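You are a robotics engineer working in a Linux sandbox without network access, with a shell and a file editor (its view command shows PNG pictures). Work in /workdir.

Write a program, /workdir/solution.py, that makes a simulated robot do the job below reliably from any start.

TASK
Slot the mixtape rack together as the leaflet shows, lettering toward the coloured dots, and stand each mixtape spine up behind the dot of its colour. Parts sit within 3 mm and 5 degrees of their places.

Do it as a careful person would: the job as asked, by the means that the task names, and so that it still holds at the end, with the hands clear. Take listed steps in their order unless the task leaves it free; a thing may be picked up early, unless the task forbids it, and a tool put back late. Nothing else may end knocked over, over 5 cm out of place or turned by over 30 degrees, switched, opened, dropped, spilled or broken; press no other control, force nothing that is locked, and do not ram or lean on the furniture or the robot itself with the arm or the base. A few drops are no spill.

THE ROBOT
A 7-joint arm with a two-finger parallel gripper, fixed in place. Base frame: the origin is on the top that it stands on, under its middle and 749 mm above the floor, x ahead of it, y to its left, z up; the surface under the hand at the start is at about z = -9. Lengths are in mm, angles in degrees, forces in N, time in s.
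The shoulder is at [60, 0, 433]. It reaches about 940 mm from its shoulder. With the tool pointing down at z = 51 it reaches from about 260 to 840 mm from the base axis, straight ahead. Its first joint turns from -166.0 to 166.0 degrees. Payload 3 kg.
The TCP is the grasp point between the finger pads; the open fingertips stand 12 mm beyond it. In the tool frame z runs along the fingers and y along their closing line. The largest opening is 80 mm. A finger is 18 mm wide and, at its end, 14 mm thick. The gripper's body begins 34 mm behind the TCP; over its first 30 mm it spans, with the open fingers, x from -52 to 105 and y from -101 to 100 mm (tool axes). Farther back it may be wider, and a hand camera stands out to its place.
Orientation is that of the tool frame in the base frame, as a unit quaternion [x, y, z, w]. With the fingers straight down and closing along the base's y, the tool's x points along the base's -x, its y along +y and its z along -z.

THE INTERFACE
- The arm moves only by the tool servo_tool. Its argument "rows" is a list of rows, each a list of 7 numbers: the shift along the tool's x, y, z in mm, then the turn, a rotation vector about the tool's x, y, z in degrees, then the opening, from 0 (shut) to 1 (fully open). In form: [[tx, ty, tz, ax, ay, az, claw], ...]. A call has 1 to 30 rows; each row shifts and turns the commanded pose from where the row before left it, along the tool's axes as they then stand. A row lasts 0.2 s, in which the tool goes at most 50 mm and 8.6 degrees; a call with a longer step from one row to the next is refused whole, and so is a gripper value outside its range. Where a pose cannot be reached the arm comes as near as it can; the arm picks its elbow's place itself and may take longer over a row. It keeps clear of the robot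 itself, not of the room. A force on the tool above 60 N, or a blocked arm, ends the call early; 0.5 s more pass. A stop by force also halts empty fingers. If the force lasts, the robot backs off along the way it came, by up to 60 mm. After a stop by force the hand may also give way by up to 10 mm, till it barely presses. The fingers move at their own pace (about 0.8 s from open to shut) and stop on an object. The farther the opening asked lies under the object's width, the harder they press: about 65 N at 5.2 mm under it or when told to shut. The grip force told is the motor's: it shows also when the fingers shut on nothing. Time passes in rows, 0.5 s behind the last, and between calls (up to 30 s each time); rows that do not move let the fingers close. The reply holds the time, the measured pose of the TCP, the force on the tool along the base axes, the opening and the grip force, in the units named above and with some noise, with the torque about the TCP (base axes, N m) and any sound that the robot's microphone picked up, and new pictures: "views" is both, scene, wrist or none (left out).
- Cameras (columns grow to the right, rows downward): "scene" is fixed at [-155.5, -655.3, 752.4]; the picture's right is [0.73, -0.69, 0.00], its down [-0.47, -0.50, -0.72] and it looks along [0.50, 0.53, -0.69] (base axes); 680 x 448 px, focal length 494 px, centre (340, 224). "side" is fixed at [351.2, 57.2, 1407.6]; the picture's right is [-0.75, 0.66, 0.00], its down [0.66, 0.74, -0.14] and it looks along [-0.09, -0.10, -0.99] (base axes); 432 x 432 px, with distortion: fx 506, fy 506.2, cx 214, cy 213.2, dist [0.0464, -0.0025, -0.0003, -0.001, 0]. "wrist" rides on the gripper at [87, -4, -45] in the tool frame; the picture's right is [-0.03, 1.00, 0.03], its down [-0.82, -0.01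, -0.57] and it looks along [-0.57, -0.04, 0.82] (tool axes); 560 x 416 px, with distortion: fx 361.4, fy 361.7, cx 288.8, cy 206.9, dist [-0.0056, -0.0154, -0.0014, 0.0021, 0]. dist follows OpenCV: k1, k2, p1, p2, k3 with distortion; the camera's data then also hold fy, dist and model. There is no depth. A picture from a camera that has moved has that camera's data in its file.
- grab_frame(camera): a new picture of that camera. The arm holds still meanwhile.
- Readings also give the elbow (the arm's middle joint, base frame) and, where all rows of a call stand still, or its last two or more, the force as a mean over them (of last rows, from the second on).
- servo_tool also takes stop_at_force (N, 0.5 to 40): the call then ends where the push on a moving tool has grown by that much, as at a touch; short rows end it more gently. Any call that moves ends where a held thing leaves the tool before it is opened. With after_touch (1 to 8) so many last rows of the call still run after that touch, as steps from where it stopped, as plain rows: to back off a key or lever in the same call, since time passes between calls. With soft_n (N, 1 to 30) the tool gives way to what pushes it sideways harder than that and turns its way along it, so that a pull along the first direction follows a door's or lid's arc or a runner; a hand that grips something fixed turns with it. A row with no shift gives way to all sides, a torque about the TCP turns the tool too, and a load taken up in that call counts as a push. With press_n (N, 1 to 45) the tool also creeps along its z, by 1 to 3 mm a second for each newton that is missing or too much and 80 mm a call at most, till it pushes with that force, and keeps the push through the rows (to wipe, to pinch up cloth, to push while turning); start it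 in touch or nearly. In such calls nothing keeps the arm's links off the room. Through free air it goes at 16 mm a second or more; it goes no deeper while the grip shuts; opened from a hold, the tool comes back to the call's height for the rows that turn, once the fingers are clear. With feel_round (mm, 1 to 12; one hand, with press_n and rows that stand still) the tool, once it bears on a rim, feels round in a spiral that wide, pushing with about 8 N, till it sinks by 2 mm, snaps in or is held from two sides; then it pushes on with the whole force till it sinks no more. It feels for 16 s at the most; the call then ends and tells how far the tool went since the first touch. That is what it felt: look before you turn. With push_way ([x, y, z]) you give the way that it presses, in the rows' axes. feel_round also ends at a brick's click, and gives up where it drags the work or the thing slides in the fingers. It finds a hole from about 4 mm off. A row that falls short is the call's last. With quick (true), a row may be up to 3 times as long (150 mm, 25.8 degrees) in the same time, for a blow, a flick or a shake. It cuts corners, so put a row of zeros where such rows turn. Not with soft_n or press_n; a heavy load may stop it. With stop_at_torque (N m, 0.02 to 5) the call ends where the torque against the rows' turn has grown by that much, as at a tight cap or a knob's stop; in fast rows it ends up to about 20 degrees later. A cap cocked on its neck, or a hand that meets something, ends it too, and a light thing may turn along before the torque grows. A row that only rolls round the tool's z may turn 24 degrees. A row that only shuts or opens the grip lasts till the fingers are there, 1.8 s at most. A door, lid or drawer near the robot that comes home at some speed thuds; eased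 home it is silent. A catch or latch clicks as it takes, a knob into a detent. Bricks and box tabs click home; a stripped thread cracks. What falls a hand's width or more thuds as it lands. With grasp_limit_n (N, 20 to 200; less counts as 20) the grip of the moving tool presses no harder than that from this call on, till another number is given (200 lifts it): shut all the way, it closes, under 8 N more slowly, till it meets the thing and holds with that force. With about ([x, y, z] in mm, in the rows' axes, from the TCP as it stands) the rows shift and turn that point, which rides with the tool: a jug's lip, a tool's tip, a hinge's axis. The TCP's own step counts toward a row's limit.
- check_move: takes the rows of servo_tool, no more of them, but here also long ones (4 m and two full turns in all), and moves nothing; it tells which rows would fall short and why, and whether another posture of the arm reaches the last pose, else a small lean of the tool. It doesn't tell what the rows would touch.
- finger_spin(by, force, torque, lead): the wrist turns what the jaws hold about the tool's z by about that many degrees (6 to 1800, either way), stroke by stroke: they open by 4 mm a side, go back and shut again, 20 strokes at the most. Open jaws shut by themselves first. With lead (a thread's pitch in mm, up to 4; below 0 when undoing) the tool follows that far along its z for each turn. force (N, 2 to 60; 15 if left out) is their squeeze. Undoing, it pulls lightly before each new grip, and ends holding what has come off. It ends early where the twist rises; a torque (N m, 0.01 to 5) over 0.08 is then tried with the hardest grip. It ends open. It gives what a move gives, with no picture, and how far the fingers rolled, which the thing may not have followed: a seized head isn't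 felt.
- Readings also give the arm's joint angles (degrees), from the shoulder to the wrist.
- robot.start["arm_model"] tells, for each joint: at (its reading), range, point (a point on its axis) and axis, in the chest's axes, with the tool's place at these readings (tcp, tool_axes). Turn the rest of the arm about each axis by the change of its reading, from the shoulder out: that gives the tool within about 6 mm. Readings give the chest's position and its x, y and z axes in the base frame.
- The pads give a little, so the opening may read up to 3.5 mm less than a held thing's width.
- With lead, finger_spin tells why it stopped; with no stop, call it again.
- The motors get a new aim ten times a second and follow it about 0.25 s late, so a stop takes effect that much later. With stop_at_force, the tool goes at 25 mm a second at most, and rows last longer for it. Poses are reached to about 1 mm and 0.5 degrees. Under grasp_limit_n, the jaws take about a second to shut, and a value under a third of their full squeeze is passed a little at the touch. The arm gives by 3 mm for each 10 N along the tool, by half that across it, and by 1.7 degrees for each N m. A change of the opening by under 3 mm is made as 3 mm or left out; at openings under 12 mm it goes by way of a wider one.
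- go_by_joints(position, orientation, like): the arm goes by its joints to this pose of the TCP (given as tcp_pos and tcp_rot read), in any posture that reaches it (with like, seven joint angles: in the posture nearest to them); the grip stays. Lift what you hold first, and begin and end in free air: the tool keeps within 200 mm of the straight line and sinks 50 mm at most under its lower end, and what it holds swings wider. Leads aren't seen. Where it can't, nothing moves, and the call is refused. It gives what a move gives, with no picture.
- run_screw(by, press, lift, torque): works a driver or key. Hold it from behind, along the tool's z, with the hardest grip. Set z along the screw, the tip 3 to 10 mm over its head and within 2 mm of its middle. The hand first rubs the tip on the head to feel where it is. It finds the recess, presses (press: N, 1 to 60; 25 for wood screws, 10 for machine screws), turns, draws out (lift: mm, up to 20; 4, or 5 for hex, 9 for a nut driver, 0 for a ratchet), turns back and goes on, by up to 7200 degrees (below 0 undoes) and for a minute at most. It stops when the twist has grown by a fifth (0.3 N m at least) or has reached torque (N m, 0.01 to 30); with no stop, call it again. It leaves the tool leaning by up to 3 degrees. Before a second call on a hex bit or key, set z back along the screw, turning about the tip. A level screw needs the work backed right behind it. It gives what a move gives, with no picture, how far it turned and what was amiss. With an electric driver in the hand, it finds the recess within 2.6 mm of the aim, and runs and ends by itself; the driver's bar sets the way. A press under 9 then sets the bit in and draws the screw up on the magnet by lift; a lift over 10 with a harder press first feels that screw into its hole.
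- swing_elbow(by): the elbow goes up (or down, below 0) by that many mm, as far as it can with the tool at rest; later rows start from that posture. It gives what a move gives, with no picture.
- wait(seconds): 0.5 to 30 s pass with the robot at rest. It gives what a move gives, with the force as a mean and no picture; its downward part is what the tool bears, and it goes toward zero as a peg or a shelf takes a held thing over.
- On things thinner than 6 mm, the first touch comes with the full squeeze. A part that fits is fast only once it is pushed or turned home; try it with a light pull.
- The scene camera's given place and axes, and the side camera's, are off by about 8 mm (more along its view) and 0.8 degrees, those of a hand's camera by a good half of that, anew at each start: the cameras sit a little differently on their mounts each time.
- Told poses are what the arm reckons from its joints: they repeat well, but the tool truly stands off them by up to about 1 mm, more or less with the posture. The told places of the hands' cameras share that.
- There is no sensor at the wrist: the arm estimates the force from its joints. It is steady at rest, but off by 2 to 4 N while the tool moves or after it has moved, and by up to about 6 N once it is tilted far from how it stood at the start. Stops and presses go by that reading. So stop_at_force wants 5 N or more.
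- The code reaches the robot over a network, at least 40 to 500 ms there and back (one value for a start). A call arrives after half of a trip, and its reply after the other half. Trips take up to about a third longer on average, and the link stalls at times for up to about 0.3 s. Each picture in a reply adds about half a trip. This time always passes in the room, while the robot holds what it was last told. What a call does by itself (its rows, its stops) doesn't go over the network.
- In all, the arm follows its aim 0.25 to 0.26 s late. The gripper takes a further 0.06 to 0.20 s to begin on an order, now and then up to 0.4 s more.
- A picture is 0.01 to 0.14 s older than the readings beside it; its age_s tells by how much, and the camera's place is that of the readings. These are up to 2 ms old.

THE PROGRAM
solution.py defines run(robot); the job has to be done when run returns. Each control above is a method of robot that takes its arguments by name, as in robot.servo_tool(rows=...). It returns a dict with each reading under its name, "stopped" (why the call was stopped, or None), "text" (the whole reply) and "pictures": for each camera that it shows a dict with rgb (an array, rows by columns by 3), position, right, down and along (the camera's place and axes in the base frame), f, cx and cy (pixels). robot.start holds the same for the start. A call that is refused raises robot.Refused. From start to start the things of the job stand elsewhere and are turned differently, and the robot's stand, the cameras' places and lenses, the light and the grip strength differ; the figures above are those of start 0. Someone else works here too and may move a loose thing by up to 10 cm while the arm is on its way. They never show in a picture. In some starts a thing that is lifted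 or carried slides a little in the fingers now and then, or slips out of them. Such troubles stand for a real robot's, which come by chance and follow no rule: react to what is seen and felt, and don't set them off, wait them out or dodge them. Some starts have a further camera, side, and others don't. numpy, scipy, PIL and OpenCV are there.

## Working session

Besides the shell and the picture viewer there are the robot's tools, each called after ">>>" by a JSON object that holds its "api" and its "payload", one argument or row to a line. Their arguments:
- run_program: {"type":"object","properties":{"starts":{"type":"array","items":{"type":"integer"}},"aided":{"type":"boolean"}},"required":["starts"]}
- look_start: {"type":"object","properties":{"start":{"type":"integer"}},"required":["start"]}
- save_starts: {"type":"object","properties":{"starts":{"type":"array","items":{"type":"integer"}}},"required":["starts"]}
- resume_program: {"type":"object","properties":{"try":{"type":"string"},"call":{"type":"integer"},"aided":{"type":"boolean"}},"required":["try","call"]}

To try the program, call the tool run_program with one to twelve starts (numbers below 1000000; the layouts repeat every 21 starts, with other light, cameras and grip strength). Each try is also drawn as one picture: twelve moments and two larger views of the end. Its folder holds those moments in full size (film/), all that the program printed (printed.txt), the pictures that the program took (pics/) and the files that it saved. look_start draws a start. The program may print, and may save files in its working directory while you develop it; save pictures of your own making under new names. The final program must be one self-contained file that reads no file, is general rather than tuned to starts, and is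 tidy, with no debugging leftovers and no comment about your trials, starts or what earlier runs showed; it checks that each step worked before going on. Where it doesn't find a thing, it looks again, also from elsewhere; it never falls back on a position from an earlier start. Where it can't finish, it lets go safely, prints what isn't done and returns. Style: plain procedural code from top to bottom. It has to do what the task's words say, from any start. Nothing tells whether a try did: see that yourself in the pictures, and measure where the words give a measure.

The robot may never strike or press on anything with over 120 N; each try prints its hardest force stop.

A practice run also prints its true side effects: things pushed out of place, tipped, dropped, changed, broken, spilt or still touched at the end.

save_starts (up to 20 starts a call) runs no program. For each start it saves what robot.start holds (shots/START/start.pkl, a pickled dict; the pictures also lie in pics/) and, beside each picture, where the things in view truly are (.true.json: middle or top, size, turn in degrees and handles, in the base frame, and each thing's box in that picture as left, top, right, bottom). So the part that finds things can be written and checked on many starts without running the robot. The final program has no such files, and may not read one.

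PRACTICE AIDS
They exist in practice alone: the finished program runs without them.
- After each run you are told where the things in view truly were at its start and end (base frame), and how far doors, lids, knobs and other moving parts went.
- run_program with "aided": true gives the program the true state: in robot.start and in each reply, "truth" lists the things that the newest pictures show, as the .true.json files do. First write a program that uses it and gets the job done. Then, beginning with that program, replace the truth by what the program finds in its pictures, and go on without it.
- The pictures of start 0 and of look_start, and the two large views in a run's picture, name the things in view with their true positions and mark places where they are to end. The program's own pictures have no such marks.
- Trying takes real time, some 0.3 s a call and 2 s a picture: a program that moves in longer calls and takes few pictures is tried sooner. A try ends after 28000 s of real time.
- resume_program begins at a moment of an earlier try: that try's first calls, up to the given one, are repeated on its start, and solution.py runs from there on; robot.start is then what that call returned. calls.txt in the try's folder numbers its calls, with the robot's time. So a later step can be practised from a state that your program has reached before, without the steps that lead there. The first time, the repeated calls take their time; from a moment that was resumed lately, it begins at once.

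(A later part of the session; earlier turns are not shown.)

```bash
cd /workdir; cat src/d_find.py src/e_arm.py src/f_move.py
```

```text
# ---------------------------------------------------------------- finding things

COUNT = {"divider": len(SLOTS), "sign": 1, "rail": 1, "tape": len(BAYS)}
STANDING_SPREAD = (6, 6, 0.7, 2, 0.3, 3)
SEATED_SPREAD = (2, 2, 2, 2, 1.5, 1.5)
BASE_SPREAD = (20, 20, 40, 0.15, 0.15, 3)
RACK_SPREAD = (2, 2, 0.7, 0.1, 0.1, 0.7)


def flat_picture(view, frame, xs, ys):
    """The picture as it lies on a grid in a frame's xy plane, and where the picture covers that grid."""
    spots = project(view, moved(frame, np.stack([*np.meshgrid(xs, ys), np.zeros((len(ys), len(xs)))], -1)))
    return colours_at(view, spots), in_picture(view, spots)


def base_pattern(scale, step):
    """The base from above: light wood with dark ribs, on a darker ground."""
    x, y = np.meshgrid(np.arange(-96, 96) + 0.5, np.arange(-204, 204) + 0.5)
    x, y = abs(x) / scale, y / scale
    rib = (x < 40) & (abs(y) < 172) & (abs(y[..., None] - np.array(BAYS)).min(-1) > 9)
    pattern = np.where((x < 80) & (abs(y) < 185), np.where(rib, 0.3, 1.0), 0.45).astype(np.float32)
    return cv2.resize(pattern, None, fx=1 / step, fy=1 / step, interpolation=cv2.INTER_AREA)


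def base_candidates(view, middle, radius, headings, scales, step):
    """Poses round `middle` at which the picture looks like the base, as (likeness, pose, scale), the best first."""
    grid = np.arange(-radius, radius, step) + step / 2
    patterns = [base_pattern(scale, step) for scale in scales]
    found = []
    for angle in headings:
        frame = shift(*middle) @ turn(z=angle)
        colours, covered = flat_picture(view, frame @ shift(z=BASE_TOP + 3), grid, grid)
        wood = np.sqrt(np.maximum(colours @ np.float32([1, 0.5, -0.7]), 0))
        wood[~covered] = wood[covered].mean() if covered.any() else 0
        wood[::2, ::2] += 1
        for scale, pattern in zip(scales, patterns):
            _, likeness, _, corner = cv2.minMaxLoc(cv2.matchTemplate(wood, pattern, cv2.TM_CCOEFF_NORMED))
            place = np.add(corner, np.divide(pattern.shape[::-1], 2)) * step - radius
            found.append((likeness, frame @ shift(*place), scale))
    return sorted(found, key=lambda entry: -entry[0])


def trace(view):
    """Adds to a view its straight lines and, for each of twelve directions, a map of where edges run that way."""
    bright = 16 * np.sqrt(view["image"])
    dx, dy = (cv2.Sobel(cv2.GaussianBlur(bright, (0, 0), 0.6), cv2.CV_32F, *order) for order in ((1, 0), (0, 1)))
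    floor = 6 + 1.5 * np.median(np.hypot(dx, dy).max(2))
    edges = cv2.Canny((8 * dx).astype(np.int16), (8 * dy).astype(np.int16), 8 * floor, 12 * floor, L2gradient=True) > 0
    doubled = np.angle(((dx + 1j * dy) ** 2).sum(2))
    maps = []
    for direction in range(12):
        fitting = edges & (np.cos(doubled + np.pi - direction * np.pi / 6) > 0.8)
        near = np.exp(-(cv2.distanceTransform(np.uint8(~fitting), cv2.DIST_L2, 3) / 1.8) ** 2)
        maps.append(near - cv2.blur(near, (41, 41)))
    lines = [cv2.createLineSegmentDetector().detect(np.uint8(np.minimum(bright[..., k], 255)))[0] for k in range(3)]
    view["lines"] = np.concatenate([np.zeros((1, 2, 2))] + [found.reshape(-1, 2, 2) for found in lines if found is not None])
    view["edges"] = np.array(maps)


def support(view, poses, points, tangents):
    """How well edges in a picture bear out these points at each of the poses, and which lie in the picture."""
    spots = project(view, moved(poses, points))
    steps = project(view, moved(poses, points + tangents)) - spots
    inside = in_picture(view, spots)
    direction = np.round(np.arctan2(steps[..., 1], steps[..., 0]) * 12 / np.pi).astype(int) % 12
    spots = np.round(spots * inside[..., None]).astype(int)
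    return view["edges"][direction, spots[..., 1], spots[..., 0]] * inside, inside


def top_lines(world, views, kind):
    """Poses, right but for a shift along the part, that put a part's top edge on a line which the pictures agree on."""
    length, thickness, height = size_of(world, kind)
    ends = np.concatenate([on_level(view, view["lines"], world["level"] + height).reshape(-1, 2, 3) for view in views])
    ends = np.concatenate([ends, ends[:, ::-1]])
    spans = np.linalg.norm(ends[:, 1] - ends[:, 0], axis=1)
    usable = (spans > 35) & (spans < length + 25)
    ends, spans = ends[usable], spans[usable]
    poses = np.tile(np.eye(4), (len(ends), 1, 1))
    poses[:, :3, :3] = about(2, np.arctan2(*(ends[:, 1] - ends[:, 0]).T[1::-1]))
    poses[:, :3, 3] = ends.mean(1)
    poses = poses @ shift(0, thickness / 2, -height)
    points = np.array([(x, y, height) for x in np.linspace(-40, 40, 11) for y in (-thickness / 2, thickness / 2)])
    good, inside = np.sum([support(view, poses, points, [1, 0, 0]) for view in views], (0, 3))
    chosen = []
    for number in np.argsort(-good / (inside + 20) * spans ** 0.1):
        near = [six_of(inverse(poses[other]) @ poses[number]) for other in chosen
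                if np.linalg.norm(poses[other, :2, 3] - poses[number, :2, 3]) < length / 3]
        if not any(abs(six[1]) < 2 and abs((six[5] + 90) % 180 - 90) < 2 for six in near):
            chosen.append(number)
        if len(chosen) == 20 + 3 * COUNT[kind]:
            break
    return [(poses[number], abs(length - spans[number]) / 2 + 6) for number in chosen]


def part_candidates(world, views, kind):
    """Places at which a part of this kind seems to stand, as (likeness, part)."""
    form, found = SHAPES[kind], []
    index = np.flatnonzero(np.diff(np.floor(np.cumsum(form["weights"]) * 1.5), prepend=0))
    points, tangents = form["points"][index] * world["scale"], form["tangents"][index]
    for pose, play in top_lines(world, views, kind):
        poses = pose @ np.array([shift(x=x) for x in np.arange(-play, play, 1.5)])
        good = inside = np.zeros(len(poses))
        for view in views:
            seen = ~blocked(form["prisms"][0], placed(world, {"pose": pose}, view), view["camera"][:3, 3], moved(pose, points))
            more_good, more_inside = support(view, poses, points[seen], tangents[seen])
            good, inside = good + more_good.sum(1), inside + more_inside.sum(1)
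        likeness = good / (inside + len(points) / 2)
        found.append((likeness.max(), guess(kind, poses[likeness.argmax()], STANDING_SPREAD)))
    return found


def find_parts(world, views):
    """Adds to the known things those of the missing parts that the pictures show."""
    for view in views:
        if "edges" not in view:
            trace(view)
    found = [entry for kind in COUNT if missing(world, kind) for entry in part_candidates(world, views, kind)]
    for likeness, part in sorted(found, key=lambda entry: -entry[0]):
        others = [bounds(world, thing) for thing in world["things"] if not thing["held"]]
        if likeness > 0.12 and missing(world, part["kind"]) and box_gap([np.eye(4)], [bounds(world, part)], others)[0] > -2:
            fit(world, views, [part], world["things"], reaches=(4, 2.5, 2))
            log("cand", part["kind"], round(likeness, 2), round(part["match"], 2), round(part["shown"]), six_of(part["pose"]))  #dev
            if part["match"] > 0.55:
                world["things"].append(part)


def missing(world, kind):
    return COUNT[kind] - sum(thing["kind"] == kind for thing in world["things"])


# ---------------------------------------------------------------- the arm and what it must keep clear of

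def box(x0, x1, y0, y1, z0, z1):
    low, high = np.array([x0, y0, z0], float), np.array([x1, y1, z1], float)
    return shift(*(low + high) / 2), (high - low) / 2


SHOULDER, UPPER_ARM, FOREARM, WRIST = np.array([(60, 0, 433), (82.5, 0, 316), (-82.5, 0, 384), (-88, 0, 207)])
JOINT_RANGE = np.array([(-164, 164), (-99, 99), (-164, 164), (30, 174), (-164, 164), (-33, 125), (-209, 119)], float)
STAND = [box(-195, 150, -130, 215, 70, 100), box(-95, 132, -80, 80, 100, 240), box(-190, -135, 145, 200, 100, 1000)]
HAND = [box(-23, 23, -102, 102, -60, -34), box(-32, 32, -102, 102, -105, -60), box(-45, 45, -92, 92, -150, -105),
        box(-53, -25, -19, 19, -95, -51), box(62, 116, -22, 22, -85, -38), box(25, 70, -10, 10, -100, -62)]
# Balls round the links: the link's number, the middle in the link's frame, the radius.
BALLS = np.array([(1, 0, -75, 0, 58), (1, 0, -25, 0, 60), (1, 0, -30, -70, 60), (1, 0, 0, -120, 60), (1, 0, 0, -170, 60),
                  (2, 0, 25, 0, 60), (2, 0, 75, 0, 58), (2, 0, 30, 70, 60), (2, 0, 0, 120, 58), (2, 0, 0, 170, 58),
                  (3, 0, 0, 230, 58), (3, 82, 55, 316, 56), (4, 0, -55, 0, 56), (4, -80, 0, 80, 58),
                  (5, 0, 0, -230, 56), (5, 0, 45, -170, 48), (5, 0, 85, -110, 36), (5, 0, 90, -55, 38),
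                  (5, 0, 82, 0, 50), (5, 0, 35, 0, 50), (6, 0, -5, 0, 50), (6, -88, 0, -35, 48), (6, -88, 0, 25, 48)], float)
TRUNK, FAR_LINKS = BALLS[:, 0] <= 2, BALLS[:, 0] >= 5


def about(axis, angles):
    """Rotation matrices about y (axis 1) or z (axis 2) for angles in radians."""
    angles = np.asarray(angles, float)
    i, j = (axis + 1) % 3, (axis + 2) % 3
    matrix = np.zeros(angles.shape + (3, 3))
    matrix[..., axis, axis] = 1
    matrix[..., i, i] = matrix[..., j, j] = np.cos(angles)
    matrix[..., j, i], matrix[..., i, j] = np.sin(angles), -np.sin(angles)
    return matrix


def arm_at(postures):
    """The tool's poses and the balls' middles for rows of joint angles."""
    angles = np.radians(np.atleast_2d(postures))
    rotation, origin = np.eye(3), np.tile(SHOULDER, (len(angles), 1))
    balls = np.zeros((len(angles), len(BALLS), 3))
    for joint, offset in enumerate((None, None, UPPER_ARM, FOREARM, None, WRIST, None)):
        rotation = rotation @ about(2 - joint % 2, angles[:, joint])
        own = BALLS[:, 0] == joint + 1
        balls[:, own] = origin[:, None] + BALLS[own, 1:4] @ rotation.transpose(0, 2, 1)
        if offset is not None:
            origin = origin + rotation @ offset
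    tools = np.tile(np.eye(4), (len(angles), 1, 1))
    tools[:, :3, :3], tools[:, :3, 3] = rotation, origin
    return tools, balls


def postures_for(tool, step=3.0):
    """Rows of joint angles that bring the tool to a pose, one for each `step` of the last joint and each branch."""
    q7 = np.radians(np.repeat(np.arange(*JOINT_RANGE[6], step), 4))
    wrist_branch, shoulder_branch = np.tile([1, 1, -1, -1], len(q7) // 4), np.tile([1, -1], len(q7) // 2)
    sixth = tool[:3, :3] @ about(2, -q7)
    span = np.einsum("nij,ni->nj", sixth, tool[:3, 3] - sixth @ WRIST - SHOULDER)
    upper, fore = np.linalg.norm(UPPER_ARM), np.linalg.norm(FOREARM)
    with np.errstate(invalid="ignore"):
        q4 = (np.arccos(((span ** 2).sum(1) - upper ** 2 - fore ** 2) / (2 * upper * fore))
              + np.arccos(UPPER_ARM @ FOREARM / upper / fore))
        in_fourth = about(1, -q4) @ UPPER_ARM + FOREARM
        q6 = (wrist_branch * np.arccos(in_fourth[:, 2] / np.hypot(span[:, 0], span[:, 2]))
              - np.arctan2(span[:, 0], span[:, 2]))
        in_fifth = np.einsum("nij,nj->ni", about(1, q6), span)
        q5 = np.arctan2(0, in_fourth[:, 0]) - np.arctan2(in_fifth[:, 1], in_fifth[:, 0])
        third = sixth @ about(1, -q6) @ about(2, -q5) @ about(1, -q4)
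        q2 = shoulder_branch * np.arccos(third[:, 2, 2])
        q1 = np.arctan2(shoulder_branch * third[:, 1, 2], shoulder_branch * third[:, 0, 2])
        q3 = np.arctan2(shoulder_branch * third[:, 2, 1], -shoulder_branch * third[:, 2, 0])
        postures = (np.degrees(np.c_[q1, q2, q3, q4, q5, q6, q7]) - JOINT_RANGE[:, 0]) % 360 + JOINT_RANGE[:, 0]
        return postures[np.all((postures > JOINT_RANGE[:, 0] + 2) & (postures < JOINT_RANGE[:, 1] - 2), 1)]


def stacked(boxes):
    return np.array([pose for pose, _ in boxes]), np.array([half for _, half in boxes])


def box_gap(carriers, carried, boxes):
    """For each carrier pose, the least gap between the boxes that it carries and the fixed boxes."""
    (own, own_half), (fixed, fixed_half) = stacked(carried), stacked(boxes)
    relative = inverse(np.asarray(carriers)[:, None] @ own)[:, :, None] @ fixed
    other = np.swapaxes(relative[..., :3, :3], -1, -2)
    crossed = np.cross(np.eye(3)[:, None], other[..., None, :, :]).reshape(other.shape[:-2] + (9, 3))
    axes = np.concatenate([np.broadcast_to(np.eye(3), other.shape), other, unit(crossed + 1e-6)], -2)
    gaps = (abs(axes @ relative[..., :3, 3:]) - abs(axes) @ own_half[:, None, :, None]
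            - abs(axes @ relative[..., :3, :3]) @ fixed_half[:, :, None])
    return gaps.max((3, 4)).min((1, 2))


def ball_gap(middles, radii, boxes):
    poses, halves = stacked(boxes)
    beyond = abs(moved(inverse(poses), middles[:, None])) - halves[:, None]
    return (np.linalg.norm(np.maximum(beyond, 0), axis=-1) - radii).min((1, 2))


def arm_gap(postures, boxes, carried):
    """For each posture, the least gap of the links to the boxes, the stand, each other and what the tool carries."""
    tools, balls = arm_at(postures)
    radii = BALLS[:, 4]
    between = np.linalg.norm(balls[:, TRUNK, None] - balls[:, None, FAR_LINKS], axis=-1)
    return np.min([ball_gap(balls[:, ~TRUNK], radii[~TRUNK], boxes + STAND),
                   ball_gap(moved(inverse(tools), balls[:, TRUNK]), radii[TRUNK], carried),
                   (between - radii[TRUNK, None] - radii[FAR_LINKS]).min((1, 2))], 0)


def awkwardness(postures):
    """Least with the elbow up and all joints far from their ends."""
    room = np.minimum(postures - JOINT_RANGE[:, 0], JOINT_RANGE[:, 1] - postures)
    q2, q3 = np.radians(postures[:, 1:3]).T
    return (3 * (np.maximum(1 - room / [25, 25, 25, 12, 25, 25, 25], 0) ** 2).sum(1) + 2 * (np.sin(q2) * np.sin(q3)) ** 2
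            + (postures[:, 2] / 110) ** 2 + (postures[:, 4] / 110) ** 2)


# ---------------------------------------------------------------- moving

TRAVEL_HEIGHT = 135


class Trouble(Exception):
    """A step did not work."""


def size_of(world, kind):
    return 2 * SHAPES[kind]["half"] * world["scale"]


def bounds(world, thing):
    half = size_of(world, thing["kind"]) / 2
    return thing["pose"] @ shift(z=half[2]), half


def fingers(width):
    return [box(-9, 9, -width / 2 - 14, width / 2 + 14, -8, 12), box(-11, 11, -width / 2 - 26, width / 2 + 26, -34, -16)]


def carried_boxes(world):
    return HAND + fingers(world["opening"]) + [bounds(world, thing) for thing in world["things"] if thing["held"]]


def obstacles(world, but=None):
    """Boxes round the things, the table, and the whole strip behind the kit in which the leaflet leans."""
    boxes = [bounds(world, thing) for thing in world["things"] if thing is not but and not thing["held"]]
    boxes.append(box(-2000, 2000, -2000, 2000, -500, world["floor"]))
    if "kit" in world:
        pose, half = box(0, 150, -600, 600, 0, 335)
        boxes.append((world["kit"] @ shift(x=172) @ turn(y=30) @ pose, half))
    return boxes


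def note(world, reply, aim):
    """Keeps a reply, and the pose from which the next rows count."""
    tool = told_tool(reply)
    distance, angle = apart(aim, tool)
    world.update(reply=reply, tool=tool, posture=np.array(reply["joint angles"]),
                 aim=aim if distance < 1.5 and angle < 0.8 and not reply["stopped"] else tool)


def rows_to(start, goal, opening, pace):
    six = six_of(inverse(start) @ goal)
    count = int(max(1, np.ceil(np.linalg.norm(six[:3]) / pace), np.ceil(np.linalg.norm(six[3:]) / min(pace / 2, 7))))
    return [[*(turn(*-six[3:] * row / count)[:3, :3] @ six[:3] / count).tolist(), *(six[3:] / count).tolist(),
             float(opening) / 80] for row in range(count)]


def slide(robot, world, *legs, **options):
    """Straight moves, each leg a (pose, mm a row). Tells whether the last pose was reached."""
    rows, goal = [], world["aim"]
    for pose, pace in legs:
        rows += rows_to(goal, pose, world["opening"], pace)
        goal = pose
    for first in range(0, len(rows), 30):
        reply = robot.servo_tool(rows=rows[first:first + 30], **options)
        if reply["stopped"] or "out of reach" in reply["text"]:
            break
    note(world, reply, goal)
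    distance, angle = apart(goal, world["tool"])
    return not reply["stopped"] and distance < 4 and angle < 2.5


def set_opening(robot, world, opening):
    world["opening"] = opening
    note(world, robot.servo_tool(rows=[[0, 0, 0, 0, 0, 0, float(opening) / 80]] * 2), world["aim"])
    return world["reply"]["gripper_width"]


def posture_chain(world, tools, carried):
    """The handiest clear postures in which the arm follows these poses, as far as it can, and what they cost."""
    boxes, chains, costs = obstacles(world), None, None
    for tool in tools:
        postures = postures_for(tool)
        if not len(postures):
            break
        gaps = arm_gap(postures, boxes, carried)
        own = awkwardness(postures) + 6 * np.maximum(1 - gaps / 40, 0) ** 2 + np.where(gaps < 3, np.inf, 0)
        if chains is None:
            longer, totals = postures[:, None], own + np.linalg.norm(postures - world["posture"], axis=1) / 600
        else:
            steps = abs(postures[:, None] - chains[:, -1]).max(2)
            ways = costs + np.where(steps < 30, (steps / 8) ** 2, np.inf)
            longer, totals = np.concatenate([chains[ways.argmin(1)], postures[:, None]], 1), own + ways.min(1)
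        if totals.min() == np.inf:
            break
        chains, costs = longer, totals
    if chains is None:
        return np.inf, []
    return costs.min() / chains.shape[1] + 3 * (len(tools) - chains.shape[1]), chains[costs.argmin()]


def way_is_clear(world, start, goal, height):
    """Whether the arm keeps its distance from everything while its joints run straight to another posture."""
    postures = np.linspace(start, goal, int(abs(goal - start).max() / 4) + 5)
    tools, boxes, carried = arm_at(postures)[0], obstacles(world), carried_boxes(world)
    gone = np.r_[0, np.cumsum(np.linalg.norm(np.diff(tools[:, :3, 3], axis=0), axis=1))]
    lean = np.degrees(np.arccos(np.clip(-tools[:, 2, 2], -1, 1)))
    gaps = np.minimum(box_gap(tools, carried, boxes + STAND), arm_gap(postures, boxes, carried))
    above = box_gap(tools, carried, [box(-2000, 2000, -2000, 2000, -2000, world["floor"])])
    return lean.max() < max(lean[0], lean[-1]) + 25 and all(
        np.all(room >= np.minimum(wanted, np.minimum(room[0] + rise * gone, room[-1] + rise * (gone[-1] - gone)) - 3))
        for room, wanted, rise in ((gaps, 25, 0.08), (above, height - 15, 0.5)))


def route(world, goal, height):
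    """Postures that lead clear of everything to the goal posture, or None."""
    if way_is_clear(world, world["posture"], goal, height):
        return [goal]
    nodes, carried = [world["posture"], goal], carried_boxes(world)
    ends = arm_at(nodes)[0]
    middle = ends.mean(0)[:3, 3]
    for posture, tool in zip(nodes[:2], ends):
        outward = unit((tool[:3, 3] - SHOULDER) * [1, 1, 0])
        for rise, out, along in itertools.product((30, 90, 180, 300), (-70, 0, 70, 160), (0, 1)):
            options = postures_for(shift(*outward * out + (middle - tool[:3, 3]) * along + [0, 0, rise]) @ tool, 6.0)
            if len(options):
                nodes.append(options[(np.linalg.norm(options - posture, axis=1) + 30 * awkwardness(options)).argmin()])
    nodes = np.array(nodes)
    gaps = np.minimum(box_gap(arm_at(nodes)[0], carried, obstacles(world) + STAND), arm_gap(nodes, obstacles(world), carried))
    nodes = nodes[(gaps > 25) | (np.arange(len(nodes)) < 2)]
    lengths = np.linalg.norm(nodes[:, None] - nodes, axis=2) + 30
    for _ in range(500):
        distances, towards = dijkstra(lengths, indices=1, return_predecessors=True)
        if distances[0] > 1e5:
            break
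        path = [0]
        while path[-1] != 1:
            path.append(towards[path[-1]])
        bad = next(((a, b) for a, b in zip(path, path[1:]) if not way_is_clear(world, nodes[a], nodes[b], height)), None)
        if bad is None:
            return list(nodes[path[1:]])
        lengths[bad] = lengths[bad[::-1]] = 1e6
    return None


def travel(robot, world, goal):
    """Goes through free air to a posture."""
    postures = route(world, goal, world["headroom"]) or route(world, goal, 0)
    if postures is None:
        raise Trouble("there is no clear way for the arm")
    while postures:
        tool = arm_at(postures[0])[0][0]
        try:
            note(world, robot.go_by_joints(position=tool[:3, 3].tolist(), like=postures[0].tolist(),
                                           orientation=Rotation.from_matrix(tool[:3, :3]).as_quat().tolist()), tool)
        except robot.Refused as refusal:
            log("  refused", world["posture"], postures[0], refusal)  #dev
            if abs(postures[0] - world["posture"]).max() < 12 or len(postures) > 12:
                raise Trouble(f"the arm refused a move ({refusal})") from None
            postures.insert(0, (world["posture"] + postures[0]) / 2)
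            continue
        if abs(postures[0] - world["posture"]).max() > 15: log("  other posture", world["posture"], postures[0])  #dev
        if world["reply"]["stopped"]:
            raise Trouble(f"the arm was stopped on its way ({world['reply']['stopped']})")
        postures.pop(0)


def snap(robot, world):
    return wrist_view(world, robot.grab_frame(camera="wrist")["pictures"]["wrist"], world["reply"]["gripper_width"])


def look(robot, world, target, distance, bearing, slant):
    """A picture of a point from a handy pose near this distance, compass bearing and slant, or None."""
    choices, carried = [], carried_boxes(world)
    changes = itertools.product((0, -20, 20, -45, 45, -90, 90, 180), (0, -12, 12, 25), (0, -40, 50, 120))
    for price, swing, tip, back in sorted((abs(s) / 25 + abs(t) / 15 + abs(b) / 50, s, t, b) for s, t, b in changes):
        if choices and price > min(cost for cost, _ in choices):
            break
        camera = (shift(*target) @ turn(z=bearing + swing + 90) @ turn(x=180 - slant - tip) @ shift(z=-distance - back))
        tool = camera @ inverse(world["told_mount"])
        if box_gap([tool], carried, obstacles(world) + STAND)[0] > 25:
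            cost, postures = posture_chain(world, [tool], carried)
            choices += [(cost + price, posture) for posture in postures]
    for _, posture in sorted(choices, key=lambda choice: choice[0])[:4]:
        try:
            travel(robot, world, posture)
        except Trouble:
            if world["reply"]["stopped"]:
                raise
            continue
        return snap(robot, world)
    return None
```

```bash
cd /workdir; cat src/g_survey.py src/h_grasp.py
```

```text
# ---------------------------------------------------------------- looking round

# Views of the kit: the point looked at in the base's frame, the distance, the bearing and the slant.
BASE_VIEWS = [(10, 0, 370, 180, 8), (-10, 0, 350, 0, 12)]
PART_VIEWS = [(0, 270, 340, 0, 12), (0, 230, 360, -90, 22), (0, -210, 340, -90, 22), (0, -300, 340, 0, 12),
              (0, -250, 360, 90, 22), (0, 210, 340, 90, 22)]


def base_in(world, view, near):
    """The bare base as one picture of the hand camera shows it near a point, or None."""
    scales = world["scale"] * np.array([0.94, 0.98, 1.02, 1.06])
    for likeness, pose, scale in base_candidates(view, near, 400, range(0, 180, 3), scales, 3)[:4]:
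        eye = view["camera"][:3, 3]
        base = guess("base", shift(*(pose[:3, 3] - eye) * (world["scale"] / scale - 1)) @ pose, (6, 6, 15, 0.7, 0.7, 2))
        fit(world, [view], [base], reaches=(5, 5, 3, 3, 2, 2))
        log("base_in", round(likeness, 2), round(base["match"], 2), round(base["shown"]), six_of(base["pose"]))  #dev
        if likeness > 0.35 and base["match"] > 0.65 and base["shown"] > 100:
            return base["pose"]
    return None


def find_base(robot, world):
    """Looks where the fixed cameras suggest the base, and then all round."""
    hints = [base_candidates(view_of(robot.grab_frame(camera=name)["pictures"][name]), (300, 0, 0), 720,
                             range(0, 180, 4), [world["scale"]], 4)[0]
             for name in robot.start["pictures"] if name != "wrist"]
    places = [pose for _, pose, _ in sorted(hints, key=lambda hint: -hint[0])]
    for place in places + [turn(z=angle) @ shift(x=430) for angle in (0, -40, 40, -80, 80)]:
        outward = np.degrees(np.arctan2(place[1, 3], place[0, 3]))
        bearing = heading(place) + 180 * (np.cos(np.radians(heading(place) - outward)) < 0)
        view = look(robot, world, place[:3, 3], 430, bearing, 15)
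        pose = base_in(world, view, place[:3, 3]) if view else None
        if pose is not None:
            return pose, view
    raise Trouble("the rack's base is nowhere to be seen")


def patch_colours(world, views, points):
    """The colours at some points, for each picture that shows most of them."""
    seen = [visible(world, view, points, world["things"]) for view in views]
    return [colours_at(view, project(view, points[None, shown]))[0] + 1
            for view, shown in zip(views, seen) if shown.mean() > 0.6]


def ring_colour(world, views, base, bay, radius):
    """The colour on a circle round the middle of a bay's dot."""
    angles = np.arange(12) * np.pi / 6
    ring = np.c_[DOT_X + radius * np.cos(angles), bay + radius * np.sin(angles), np.full(12, BASE_TOP)]
    return typical(patch_colours(world, views, moved(base, ring * world["scale"])))


def typical(patches):
    """The usual colour of a patch, from those pictures in which glare washes it out least."""
    colours = sorted((np.median(patch, 0) for patch in patches), key=lambda colour: -np.ptp(np.log(colour)))
    return np.median(colours[:len(colours) // 2 + 1], 0) if colours else np.ones(3)


def dottiness(world, views, base):
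    return np.median([np.ptp(np.log(ring_colour(world, views, base, bay, 2) / ring_colour(world, views, base, bay, 7.5)))
                      for bay in BAYS])


def views_of(robot, world, frame, plan):
    views = [look(robot, world, moved(frame, [(x, y, 30)])[0], distance, heading(frame) + bearing, slant)
             for x, y, distance, bearing, slant in plan]
    return [view for view in views if view]


def measure_base(robot, world):
    """Finds the base and its front, and measures on it the kit's scale and how the hand camera truly sits."""
    pose, view = find_base(robot, world)
    pose = max((pose, pose @ turn(z=180)), key=lambda way_round: dottiness(world, [view], way_round))
    kit = shift(*pose[:3, 3]) @ turn(z=heading(pose))
    world.update(kit=kit, floor=kit[2, 3] + 125)
    sightings = [(view, pose)] + [(view, base_in(world, view, kit[:3, 3])) for view in views_of(robot, world, kit, BASE_VIEWS)]
    base, views, hits = guess("base", kit, BASE_SPREAD), [], []
    for view, pose in sightings:
        if pose is not None:
            alone = guess("base", pose @ turn(z=180 * (apart(pose, kit)[1] > 90)), BASE_SPREAD)
            hits += [(len(views), 0, dict(hit, thing=base)) for _, _, hit in all_hits(world, [view], [alone], [], 2)]
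            views.append(view)
    for reach in (100, 10, 2):
        adjust(world, views, [base], hits, reach, True)
    fit(world, views, [base], reaches=(4, 2.5, 2), calibrate=True)
    if len(views) < 2 or base["match"] < 0.7:
        raise Trouble("the pictures of the base don't agree")
    world.update(base=base, things=[base], level=base["pose"][2, 3])
    return views


def survey(robot, world):
    """Finds the base, the dots' colours and the parts."""
    views = measure_base(robot, world)
    base = world["base"]
    views += views_of(robot, world, base["pose"], PART_VIEWS)
    fit(world, views, [base], reaches=(6, 4, 2.5, 2), calibrate=True)
    world["level"] = base["pose"][2, 3]
    find_parts(world, views)
    world.update(floor=world["level"], headroom=TRAVEL_HEIGHT)

    # A touch on a rib of the base gives the height more surely than the pictures do.
    rib = base["pose"] @ shift(0, BAYS[3] / 2 * world["scale"], RIB_TOP * world["scale"])
    error = press(robot, world, base, rib, 6, 22) - rib[2, 3]
    log("level", world["level"], "touch", error)  #dev
    world["mount"] = shift(*np.mean([view["tool"][2, :3] for view in views], 0) * error) @ world["mount"]
    for view in views:
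        view.update(slack=np.eye(4), camera=view["tool"] @ world["mount"])
    for thing in world["things"]:
        spread = (8, 8, 0.3, 0.1, 0.1, 3) if thing is base else STANDING_SPREAD
        thing.update(guess(thing["kind"], raised(thing["pose"], error), spread))
    fit(world, views, world["things"], reaches=(7, 5, 3, 2, 2), calibrate=True)
    world.update(kit=base["pose"], level=base["pose"][2, 3], floor=base["pose"][2, 3])
    log("mount", six_of(inverse(world["told_mount"]) @ world["mount"]), round(world["scale"], 3), six_of(base["pose"]), np.abs([six_of(v["slack"]) for v in views]).max(0))  #dev
    world["dots"] = tints([ring_colour(world, views, base["pose"], bay, 1.2) for bay in BAYS])
    take_stock(world, views)
    dump(world, views)  #dev


def forget(world, thing):
    world["things"] = [other for other in world["things"] if other is not thing]


def refit(world, views, thing, spread, nudges=()):
    """Measures a thing afresh where it is believed to be and, if it matches poorly, at places nudged from there.

    Tells whether it was found, or None if the pictures don't show its place.
    """
    others, best = [other for other in world["things"] if other is not thing], None
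    pivot = guess(thing["kind"], thing["pose"], spread, thing["held"])["pivot"]
    for nudge in [np.eye(4), *nudges]:
        trial = guess(thing["kind"], thing["pose"] @ pivot @ nudge @ inverse(pivot), spread, thing["held"])
        fit(world, [dict(view) for view in views], [trial], others, (12, 8, 5, 3, 2) if thing["held"] else (7, 4, 3, 2, 2))
        if best is None or (trial["match"] > best["match"] + 0.04 and trial["shown"] > 0.6 * best["shown"]):
            best = trial
        if best["match"] > 0.87 or best["shown"] < 2:
            break
    log("  refit", thing["kind"], "held" * thing["held"], six_of(inverse(thing["pose"] @ pivot) @ best["pose"] @ pivot), round(best["match"], 2), round(best["shown"]))  #dev
    if best["match"] < 0.55:
        return None if best["shown"] < 15 else False
    change = best["pose"] @ inverse(thing["pose"])
    for other in world["things"]:
        if other is thing or (thing["kind"] == "base" and other.get("job")):
            other["pose"] = change @ other["pose"]
    return True


def find_rack(world, views):
    """Searches for the base, with all that is set in it, round the place where it last stood."""
    base, clouds = world["base"], []
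    rack = [thing for thing in world["things"] if thing is base or thing.get("job")]
    for view, thing in itertools.product(views, rack):
        form, pose = SHAPES[thing["kind"]], placed(world, thing, view)
        points, tangents = moved(pose, form["points"][::16]), form["tangents"][::16] @ thing["pose"][:3, :3].T
        seen = visible(world, view, points, rack)
        clouds.append((view, points[seen], tangents[seen]))
    shifts = np.array([shift(x, y) for x, y in itertools.product(range(-114, 115, 3), repeat=2) if np.hypot(x, y) < 115])
    found = []
    for angle in np.arange(-30, 31, 1.5):
        changes = base["pose"] @ shifts @ turn(z=angle) @ inverse(base["pose"])
        likeness = sum(support(view, changes, points, tangents)[0].sum(1) for view, points, tangents in clouds)
        found.append((likeness.max(), shifts[likeness.argmax()] @ turn(z=angle)))
    nudges = [nudge for _, nudge in sorted(found, key=lambda entry: -entry[0])[:4]]
    if not refit(world, views, base, RACK_SPREAD, nudges):
        raise Trouble("the rack can't be found again")


def take_stock(world, views):
    """Brings all that is known about the things into line with new pictures."""
    for view in views:
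        if "edges" not in view:
            trace(view)
    if refit(world, views, world["base"], RACK_SPREAD) is False:
        find_rack(world, views)
    for part in world["things"][1:]:
        spread = SEATED_SPREAD if part.get("job") else STANDING_SPREAD
        if not part["held"] and refit(world, views, part, spread) is False:
            forget(world, part)
    find_parts(world, views)
    for tape in world["things"]:
        if tape["kind"] == "tape" and not tape["held"]:
            spine = patch_colours(world, views, face_points(world, tape, np.linspace(-0.47, 0.47, 24), (-0.37, 0.37), [1]))
            tape["spine"] = tape.get("spine", []) + spine


def look_round(robot, world, point, bearings=(0, 90, -90)):
    frame = shift(*point[:2], world["level"]) @ turn(z=heading(world["kit"]))
    views = views_of(robot, world, frame, [(0, 0, 360, bearing, 16) for bearing in bearings])
    if views:
        take_stock(world, views)


def face_points(world, part, xs, ys, zs):
    """A grid on a part, given in shares of its length, thickness and height."""
    return moved(part["pose"], np.array(list(itertools.product(xs, ys, zs))) * size_of(world, part["kind"]))


def tints(colours):
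    """Hue and saturation, freed of the light's own colour, as points in a plane with the pale colours spread out."""
    colours = np.array(colours) / max(colours, key=min)
    red, green, blue = colours.T / colours.max(1)
    points = np.c_[red - (green + blue) / 2, (green - blue) * 0.866]
    return points / np.sqrt(np.linalg.norm(points, axis=1, keepdims=True) + 0.05)


def lettering(world, views, sign, side):
    """How much writing the pictures show on one face of the sign; None if they don't show that face."""
    points = face_points(world, sign, np.linspace(-0.28, 0.28, 90), [side / 2], (0.72, 0.78, 0.84))
    facing = [view for view in views if unit(view["camera"][:3, 3] - points.mean(0)) @ sign["pose"][:3, 1] * side > 0.12]
    contrasts = [abs(np.diff(np.log(patch[:, 0] + 25))).mean() for patch in patch_colours(world, facing, points)]
    return np.median(contrasts) if contrasts else None


# ---------------------------------------------------------------- choosing a grip

GRIP_DEPTH = {"divider": 7, "sign": 8, "rail": 6, "tape": 5}
FINGER_ROOM = {"divider": 14, "sign": 16, "rail": 14, "tape": 5.5}


def raised(pose, height):
    return shift(z=height) @ pose


def seats(world, job):
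    """The poses in the rack that are right for a job's part."""
    base, kind = world["base"]["pose"], job["kind"]
    seat = base @ shift(*np.r_[job["at"], SEAT_Z[kind]] * world["scale"]) @ turn(z=-90 * (kind in ("sign", "rail")))
    return [seat] if kind == "sign" else [seat, seat @ turn(z=180)]


def way_out(world, thing):
    """Shifts that take a part out of its holder, and from under the robot's stand where that overhangs it."""
    pose, half = bounds(world, thing)
    for aside in (0, -15, 15, -30, 30, -45, 45):
        sideways = unit(pose[:3, 1] * [1, 1, 0]) * aside
        way = [shift(z=18)] + [shift(*sideways + [0, 0, height]) for height in range(20, 150, 20)]
        if box_gap(way[1:], [(pose, half)], STAND).min() > 8:
            return way
    return [shift(z=height) for height in range(20, 150, 20)]


def way_in():
    return [shift(z=height) for height in range(20, 130, 20)]


def ladder(world, kind, grip, pose, way):
    """What it costs to hold a part at a pose and along a way from there, and the postures for that."""
    part = bounds(world, {"kind": kind, "pose": inverse(grip)})
    return posture_chain(world, np.array([np.eye(4)] + way) @ pose @ grip, HAND + [part])


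def crampedness(world, thing, grip, pose, way):
    boxes, tools = obstacles(world, thing) + STAND, np.array([np.eye(4)] + way[:4]) @ pose @ grip
    gap = min(box_gap(tools, HAND, boxes).min(),
              box_gap(tools, fingers(size_of(world, thing["kind"])[1]), boxes).min() * 3 + 10)
    return 6 * max(1 - gap / 12, 0) ** 2 if gap > 1 else np.inf


def choose_grip(world, thing, goals, refused=()):
    """The tool's pose on a part, the part's lean as it is gripped, and which of the goals to take it to."""
    kind = thing["kind"]
    length, _, height = size_of(world, kind)
    leave, best = way_out(world, thing), (np.inf,)
    step, usual = (15, 45) if length > 200 else (7, 16)
    most = int((length / 2 - 18) // step)
    for leans in ((0,), (-3, 3, -6, 6)):
        options = []
        for offset, flip, pitch in itertools.product(range(-most, most + 1), (0, 180), (0, -10, 10, -20, 20, -30, 30)):
            grip = shift(offset * step, 0, height - GRIP_DEPTH[kind]) @ turn(z=flip) @ turn(y=180 + pitch)
            if not any(np.allclose(grip, other) for other in refused):
                options += [((offset * step / usual) ** 2 + abs(pitch) / 7 + lean ** 2 / 4, grip, lean, number)
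                            for lean in leans for number in range(len(goals))]
        for price, grip, lean, number in sorted(options, key=lambda option: option[0]):
            ends, tops = ((thing["pose"] @ turn(x=lean), leave), (goals[number], way_in())), []
            for pose, way in ends:
                price += crampedness(world, thing, grip, pose, way) if price < best[0] else 0
            for pose, way in ends:
                if price < best[0]:
                    cost, postures = ladder(world, kind, grip, pose, way)
                    price += cost
                    tops += list(postures[-1:])
            if len(tops) == 2 and price + np.linalg.norm(tops[0] - tops[1]) / 200 < best[0]:
                best = (price + np.linalg.norm(tops[0] - tops[1]) / 200, grip, lean, number)
        if best[0] < np.inf:
            world["price"] = best[0]
            return best[1:]
    raise Trouble("no grip reaches both the part and its place")
```

```bash
cd /workdir; cat src/i_work.py
```

```text
# ---------------------------------------------------------------- taking a part and putting it in

# Heights over its seat at which a part is aimed afresh, and under which it has entered its joint.
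AIM_HEIGHTS = {"divider": (40,), "sign": (50,), "rail": (50,), "tape": (82, 56)}
ENTERED = {"divider": 17, "sign": 26, "rail": 26, "tape": 8}
BOARD_PROBES = [(x, 0) for x in (0, 4, -4, 8, -8, 12, -12)]
PROBES = {"divider": [(0, 0), (0, 0.8), (0, -0.8), (1.8, 0), (-1.8, 0), (0, 1.6), (0, -1.6)],
          "sign": BOARD_PROBES, "rail": BOARD_PROBES, "tape": [(0, 0), (3, 0), (-3, 0), (0, 2), (0, -2), (6, 0), (-6, 0)]}
LENGTHWISE = [shift(x=side * x) for x in (5, 10, 16, 22, 28) for side in (-1, 1)]
SLIDES = [shift(x, 0, z) @ turn(y=pitch) for pitch in (0, -4, 4) for z in (0, -3, -6, -9) for x in (0, -3, 3, -7, 7)]


def is_board(part):
    return part["kind"] in ("sign", "rail")


def press(robot, world, thing, spot, force, doubt):
    """Presses with shut fingers on a spot whose height is known to within `doubt`. Returns the height that is felt."""
    way, boxes, choices = [shift(z=height) for height in (0, 25, 50, 75)], obstacles(world, thing) + STAND, []
    for angle, lean in itertools.product(range(0, 360, 30), (0, -15, 15)):
        tool = spot @ turn(z=angle) @ turn(y=180 + lean) @ shift(z=-12)
        gap = min(box_gap([tool], HAND, obstacles(world) + STAND)[0], box_gap([tool], fingers(0), boxes)[0] + 10)
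        cost, postures = posture_chain(world, np.array(way) @ tool, HAND) if gap > 3 else (np.inf, [])
        if len(postures) == len(way):
            choices.append((cost + abs(lean) + 20 * max(1 - gap / (10 + doubt), 0), tool, postures[-1], lean))
    if not choices:
        raise Trouble("the fingers can't reach the spot to press on")
    _, tool, posture, lean = min(choices, key=lambda choice: choice[0])
    set_opening(robot, world, 0)
    travel(robot, world, posture)
    slide(robot, world, (raised(tool, doubt), 5), (raised(tool, -doubt - 0.4 * force), 2), stop_at_force=force)
    felt, height = world["reply"]["stopped"], world["tool"][2, 3] - 12 - 8 * np.sin(np.radians(abs(lean)))
    slide(robot, world, (raised(tool, 75), 15))
    if not felt or height > spot[2, 3] + doubt:
        raise Trouble("the fingers did not meet the spot where it was seen")
    return height


def look_at_board(robot, world, board):
    """Measures the sign or the rail from both sides. The sign's frame is set so that its lettering faces -y."""
    views = views_of(robot, world, board["pose"], [(0, 0, 370, bearing, 18) for bearing in (90, -90)])
    if views and not refit(world, views, board, STANDING_SPREAD, LENGTHWISE):
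        raise Trouble("it is not where it was")
    if board["kind"] == "sign":
        front, back = (lettering(world, views, board, side) for side in (-1, 1))
        log("lettering", front, back)  #dev
        if front is None and back is None:
            raise Trouble("neither of its faces can be seen")
        if (front or 0.07) < (back or 0.07):
            board["pose"] = board["pose"] @ turn(z=180)


def holds(world, part):
    return abs(world["reply"]["gripper_width"] - size_of(world, part["kind"])[1] + 1) < 3


def check_hold(world, part):
    if not holds(world, part):
        raise Trouble("the fingers don't hold it")


def pull_free(robot, world, part):
    """Draws a held part out of its holder. One that is wedged askew would lift the tray, so it is tipped out."""
    tool, length = world["aim"], size_of(world, part["kind"])[0]
    if slide(robot, world, (raised(tool, 6), 1.5), (raised(tool, 18), 3), stop_at_force=9):
        return
    pose = tool @ part["pose"]
    straighten = turn(z=-np.clip((heading(world["kit"]) - heading(pose) + 45) % 90 - 45, -2, 2))
    for end in sorted((-1, 1), key=lambda end: -end * inverse(part["pose"])[0, 3]):
        check_hold(world, part)
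        slide(robot, world, (tool, 2), stop_at_force=20)
        corner = pose @ shift(x=end * length / 2)
        for angle in (6.5, 8.5, 11):
            log("  stuck", world["reply"]["force"], world["reply"]["gripper_width"], world["reply"]["stopped"])  #dev
            tipped = raised(corner, -1.5) @ turn(y=end * angle) @ inverse(corner) @ tool
            slide(robot, world, (tipped, 0.8), (tipped @ straighten, 1), stop_at_force=28)
            if world["reply"]["stopped"]:
                break
            if world["reply"]["force"][2] > -9 and slide(robot, world, (raised(world["aim"], 16), 2), stop_at_force=9):
                return
    raise Trouble("it is stuck in its holder")


def take(robot, world, part, job):
    """Grips a part and lifts it. Returns the number of the seat for which the grip is meant."""
    kind = part["kind"]
    if is_board(part):
        look_at_board(robot, world, part)
    grip, lean, number = choose_grip(world, part, seats(world, job), job["failed grips"])
    way = way_out(world, part)
    postures = ladder(world, kind, grip, part["pose"] @ turn(x=lean), way)[1]
    way = way[:len(postures) - 1]
    log("take", kind, six_of(grip), lean, number, len(way), round(world["price"], 1))  #dev
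    job["failed grips"].append(grip)
    set_opening(robot, world, 44)
    travel(robot, world, postures[:5][-1])
    job["failed grips"].pop()
    before = part["pose"]
    spread, nudges = ((0.3, 2, 0.5, 1.5, 0.1, 1), []) if is_board(part) else ((3, 3, 0.7, 2, 0.2, 2), LENGTHWISE)
    if not refit(world, [snap(robot, world)], part, spread, nudges) or apart(before, part["pose"])[0] > 4:
        raise Trouble("it is not where it was")
    tool = part["pose"] @ turn(x=lean) @ grip
    set_opening(robot, world, size_of(world, kind)[1] + FINGER_ROOM[kind])
    world["way back"] = [step @ tool for step in way[:5]]
    if not slide(robot, world, (way[1] @ raised(tool, 6), 5), (raised(tool, 20), 4), (tool, 4), stop_at_force=8):
        job["failed grips"].append(grip)
        raise Trouble("the fingers did not get round it")
    set_opening(robot, world, 0)
    log("  width", world["reply"]["gripper_width"], round(size_of(world, kind)[1], 1), world["reply"]["force"])  #dev
    check_hold(world, part)
    in_hand = six_of(grip @ inverse(world["tool"]) @ part["pose"] @ turn(x=lean)) * [1, 0, 1, 0, 1, 0]
    part.update(held=True, job=None, origin=(part["pose"] @ turn(x=lean), way), pose=inverse(grip) @ pose_of(in_hand))
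    pull_free(robot, world, part)
    slide(robot, world, *[(step @ tool, 5) for step in way[1:]], stop_at_force=10)
    log("  lifted", world["reply"]["force"], world["reply"]["gripper_width"], world["reply"]["stopped"])  #dev
    check_hold(world, part)
    if world["reply"]["stopped"] or world["reply"]["force"][2] < -12:
        raise Trouble("it caught on something")
    return number


def aim(robot, world, part, job, number):
    """Looks at the rack and the held part. Returns the tool's pose at which the part would sit in its seat."""
    check_hold(world, part)
    view = snap(robot, world)
    if is_board(part):
        refit(world, [view], part, (0.01, 0.5, 0.6, 0.15, 0.4, 0.15), [shift(y=0.8), shift(y=-0.8)] + SLIDES[::5])
    else:
        refit(world, [view], part, (1.5, 0.5, 1.5, 0.2, 1.5, 0.2), SLIDES)
    true_error(world, part)  #dev
    if not refit(world, [view], world["base"], RACK_SPREAD):
        raise Trouble("the rack is not where it was")
    return seats(world, job)[number] @ inverse(part["pose"])


def push_home(robot, world, kind, home):
    """Lowers the held part into its seat, gently till it has entered its joint. Returns how far it stays above."""
    legs = [(raised(home, AIM_HEIGHTS[kind][-1] - 4), 2), (raised(home, ENTERED[kind] + 14), 3.5), (raised(home, -2), 2)]
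    slide(robot, world, *legs, stop_at_force=9)
    left = world["tool"][2, 3] - home[2, 3]
    log("  end", six_of(inverse(home) @ world["tool"]), world["reply"]["stopped"], world["reply"]["force"])  #dev
    for force in (15,) * int(left > 1.5) if kind == "tape" else (20, 30, 40):
        if left > ENTERED[kind] or (force > 20 and left < 1):
            break
        slide(robot, world, (raised(home, -3 - 0.35 * force), 1.5), stop_at_force=force)
        left = world["tool"][2, 3] - home[2, 3]
        log("  pressed", force, six_of(inverse(home) @ world["tool"]), world["reply"]["stopped"], world["reply"]["force"])  #dev
    return left


def let_go(robot, world, part, pose):
    part.update(held=False, pose=pose)
    set_opening(robot, world, size_of(world, part["kind"])[1] + FINGER_ROOM[part["kind"]] * 0.75)
    slide(robot, world, (raised(world["aim"], 22), 4), stop_at_force=10)
    slide(robot, world, (raised(world["aim"], 50), 15))


def put_in(robot, world, part, job, number):
    kind = part["kind"]
    postures = ladder(world, kind, inverse(part["pose"]), seats(world, job)[number], way_in())[1]
    job["failed grips"].append(inverse(part["pose"]))
    if len(postures) < 4:
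        raise Trouble("this grip doesn't reach its place")
    travel(robot, world, postures[-1])
    job["failed grips"].pop()
    home = aim(robot, world, part, job, number)
    for height in AIM_HEIGHTS[kind][:-1]:
        slide(robot, world, (raised(home, world["tool"][2, 3] - home[2, 3] - 5), 3), (raised(home, height), 5), stop_at_force=9)
        home = aim(robot, world, part, job, number)
    for probe in PROBES[kind]:
        height = AIM_HEIGHTS[kind][-1]
        slide(robot, world, (raised(home, max(world["tool"][2, 3] - home[2, 3] - 5, height)), 3), (raised(home, height), 5), stop_at_force=9)
        home = aim(robot, world, part, job, number) @ part["pose"] @ shift(*probe) @ inverse(part["pose"])
        left = push_home(robot, world, kind, home)
        check_hold(world, part)
        if left < ENTERED[kind] - 5:
            part["job"] = job
            return let_go(robot, world, part, raised(seats(world, job)[number], max(left, 0)))
        slide(robot, world, (raised(world["aim"], max(height - left, 4)), 4), stop_at_force=12)
    raise Trouble("it does not go in")


def misfit(world, part):
    """How far the two lower corners of a part in the rack are from their places, along the part's axes."""
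    length = size_of(world, part["kind"])[0]
    seat = min(seats(world, part["job"]), key=lambda seat: apart(seat, part["pose"])[1])
    corners = np.array([(-length / 2, 0, 0), (length / 2, 0, 0)])
    return moved(inverse(seat) @ part["pose"], corners) - corners


def sits_right(world, part):
    off = misfit(world, part)
    return np.linalg.norm(off.mean(0)) < 2.7 and abs(off).max() < 3.5


def settle(robot, world, part):
    """Looks at a part that has been let go in the rack, and presses down an end of it that stands high."""
    length, _, height = size_of(world, part["kind"])
    tilts = [shift(z=rise) @ turn(y=side * np.degrees(2 * rise / length)) for rise in (3, 6, 9) for side in (-1, 0, 1)]
    views = [] if is_board(part) else [snap(robot, world)]
    for force in (20, 30, 38, 38, None):
        plan = [(0, 0, 330, 0, 40)] if is_board(part) else [(0, part["job"]["at"][1], 280, 0, 25)]
        views = views or views_of(robot, world, world["base"]["pose"], plan)
        if not (views and refit(world, views, world["base"], RACK_SPREAD) and refit(world, views, part, SEATED_SPREAD, tilts)):
            raise Trouble("it isn't seen in its place")
        off, views = misfit(world, part), []
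        log("  misfit", off.ravel())  #dev
        if off[:, 2].max() < 1.5 or force is None:
            break
        spot = part["pose"] @ shift(0.32 * length * np.clip(off[1, 2] - off[0, 2], -1, 1), 0, height)
        press(robot, world, part, spot, 12 if part["kind"] == "tape" else force, 6 + off[:, 2].max())
    if not sits_right(world, part):
        raise Trouble("it doesn't sit right")


# ---------------------------------------------------------------- the job

def part_for(world, job):
    parts = [thing for thing in world["things"] if thing["kind"] == job["kind"]]
    if job["kind"] == "tape" and parts:
        unlike = ((world["dots"][:, None] - tints([typical(tape["spine"]) for tape in parts])) ** 2).sum(2)
        parts = [parts[number] for bay, number in zip(*linear_sum_assignment(unlike)) if BAYS[bay] == job["at"][1]]
    free = [part for part in parts if not part.get("job") or part["job"] is job]
    return min(free, key=lambda part: apart(part["pose"], seats(world, job)[0])[0], default=None)


def do_job(robot, world, job):
    for x, y in SEARCH:
        if not missing(world, job["kind"]):
            break
        look_round(robot, world, moved(world["kit"], [(x, y, 0)])[0], (30, -120))
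    part = part_for(world, job)
    if part is None:
        raise Trouble("it isn't seen standing anywhere")
    job["last seen"] = part["pose"][:3, 3]
    if apart(part["pose"], seats(world, job)[0])[0] < 18:
        part["job"] = job
    else:
        put_in(robot, world, part, job, take(robot, world, part, job))
    settle(robot, world, part)


SEARCH = [(0, 0), (0, 300), (0, -300), (-170, 0), (-150, 400), (-150, -400), (150, -450), (100, 480)]


def back_off(robot, world):
    """Takes the hand up from the work. A part that it still holds is put back where it came from."""
    part = next((thing for thing in world["things"] if thing["held"]), None)
    if part and not holds(world, part):
        forget(world, part)
        part = None
    if not part and world["opening"] == 0 and world["reply"]["gripper_width"] > 1:
        set_opening(robot, world, world["reply"]["gripper_width"] + 5)
    higher = [pose for pose in world.pop("way back", []) if pose[2, 3] > world["tool"][2, 3] and apart(pose, world["tool"])[0] < 110]
    slide(robot, world, (raised(world["aim"], max(world["level"] + 190 - world["aim"][2, 3], 0)), 5), stop_at_force=12)
    if part:
        origin, way = part["origin"]
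        postures = ladder(world, part["kind"], inverse(part["pose"]), origin, way)[1]
        travel(robot, world, postures[-1])
        steps = way[:len(postures) - 1][::-1] + [shift(z=-2)]
        slide(robot, world, *[(step @ origin @ inverse(part["pose"]), 3) for step in steps], stop_at_force=8)
        let_go(robot, world, part, origin)


def run(robot):
    DEV["robot"] = robot  #dev
    mount = inverse(told_tool(robot.start)) @ told_camera(robot.start["pictures"]["wrist"])
    world = {"told_mount": mount, "mount": mount, "scale": 0.97, "things": [], "floor": 300, "headroom": 0, "opening": 80}
    jobs = [{"kind": "divider", "at": (0, y)} for y in SLOTS]
    jobs += [{"kind": "sign", "at": (NOTCH_X, 0)}, {"kind": "rail", "at": (-NOTCH_X, 0)}]
    jobs += [{"kind": "tape", "at": (0, y)} for y in BAYS]
    note(world, robot.start, told_tool(robot.start))
    slide(robot, world, (raised(world["aim"], max(380 - world["aim"][2, 3], 0)), 30))
    survey(robot, world)
    for job in jobs:
        job["failed grips"] = []
        for attempt in range(3):
            try:
                do_job(robot, world, job)
                break
            except Trouble as trouble:
                print(job["kind"], job["at"], trouble)
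                log("TROUBLE", job["kind"], job["at"], trouble, six_of(world["tool"]))  #dev
                if "standing" in str(trouble): return  #dev
                back_off(robot, world)
                look_round(robot, world, job["last seen"])
                true_changes(world)  #dev
        else:
            return
    print("done")
```

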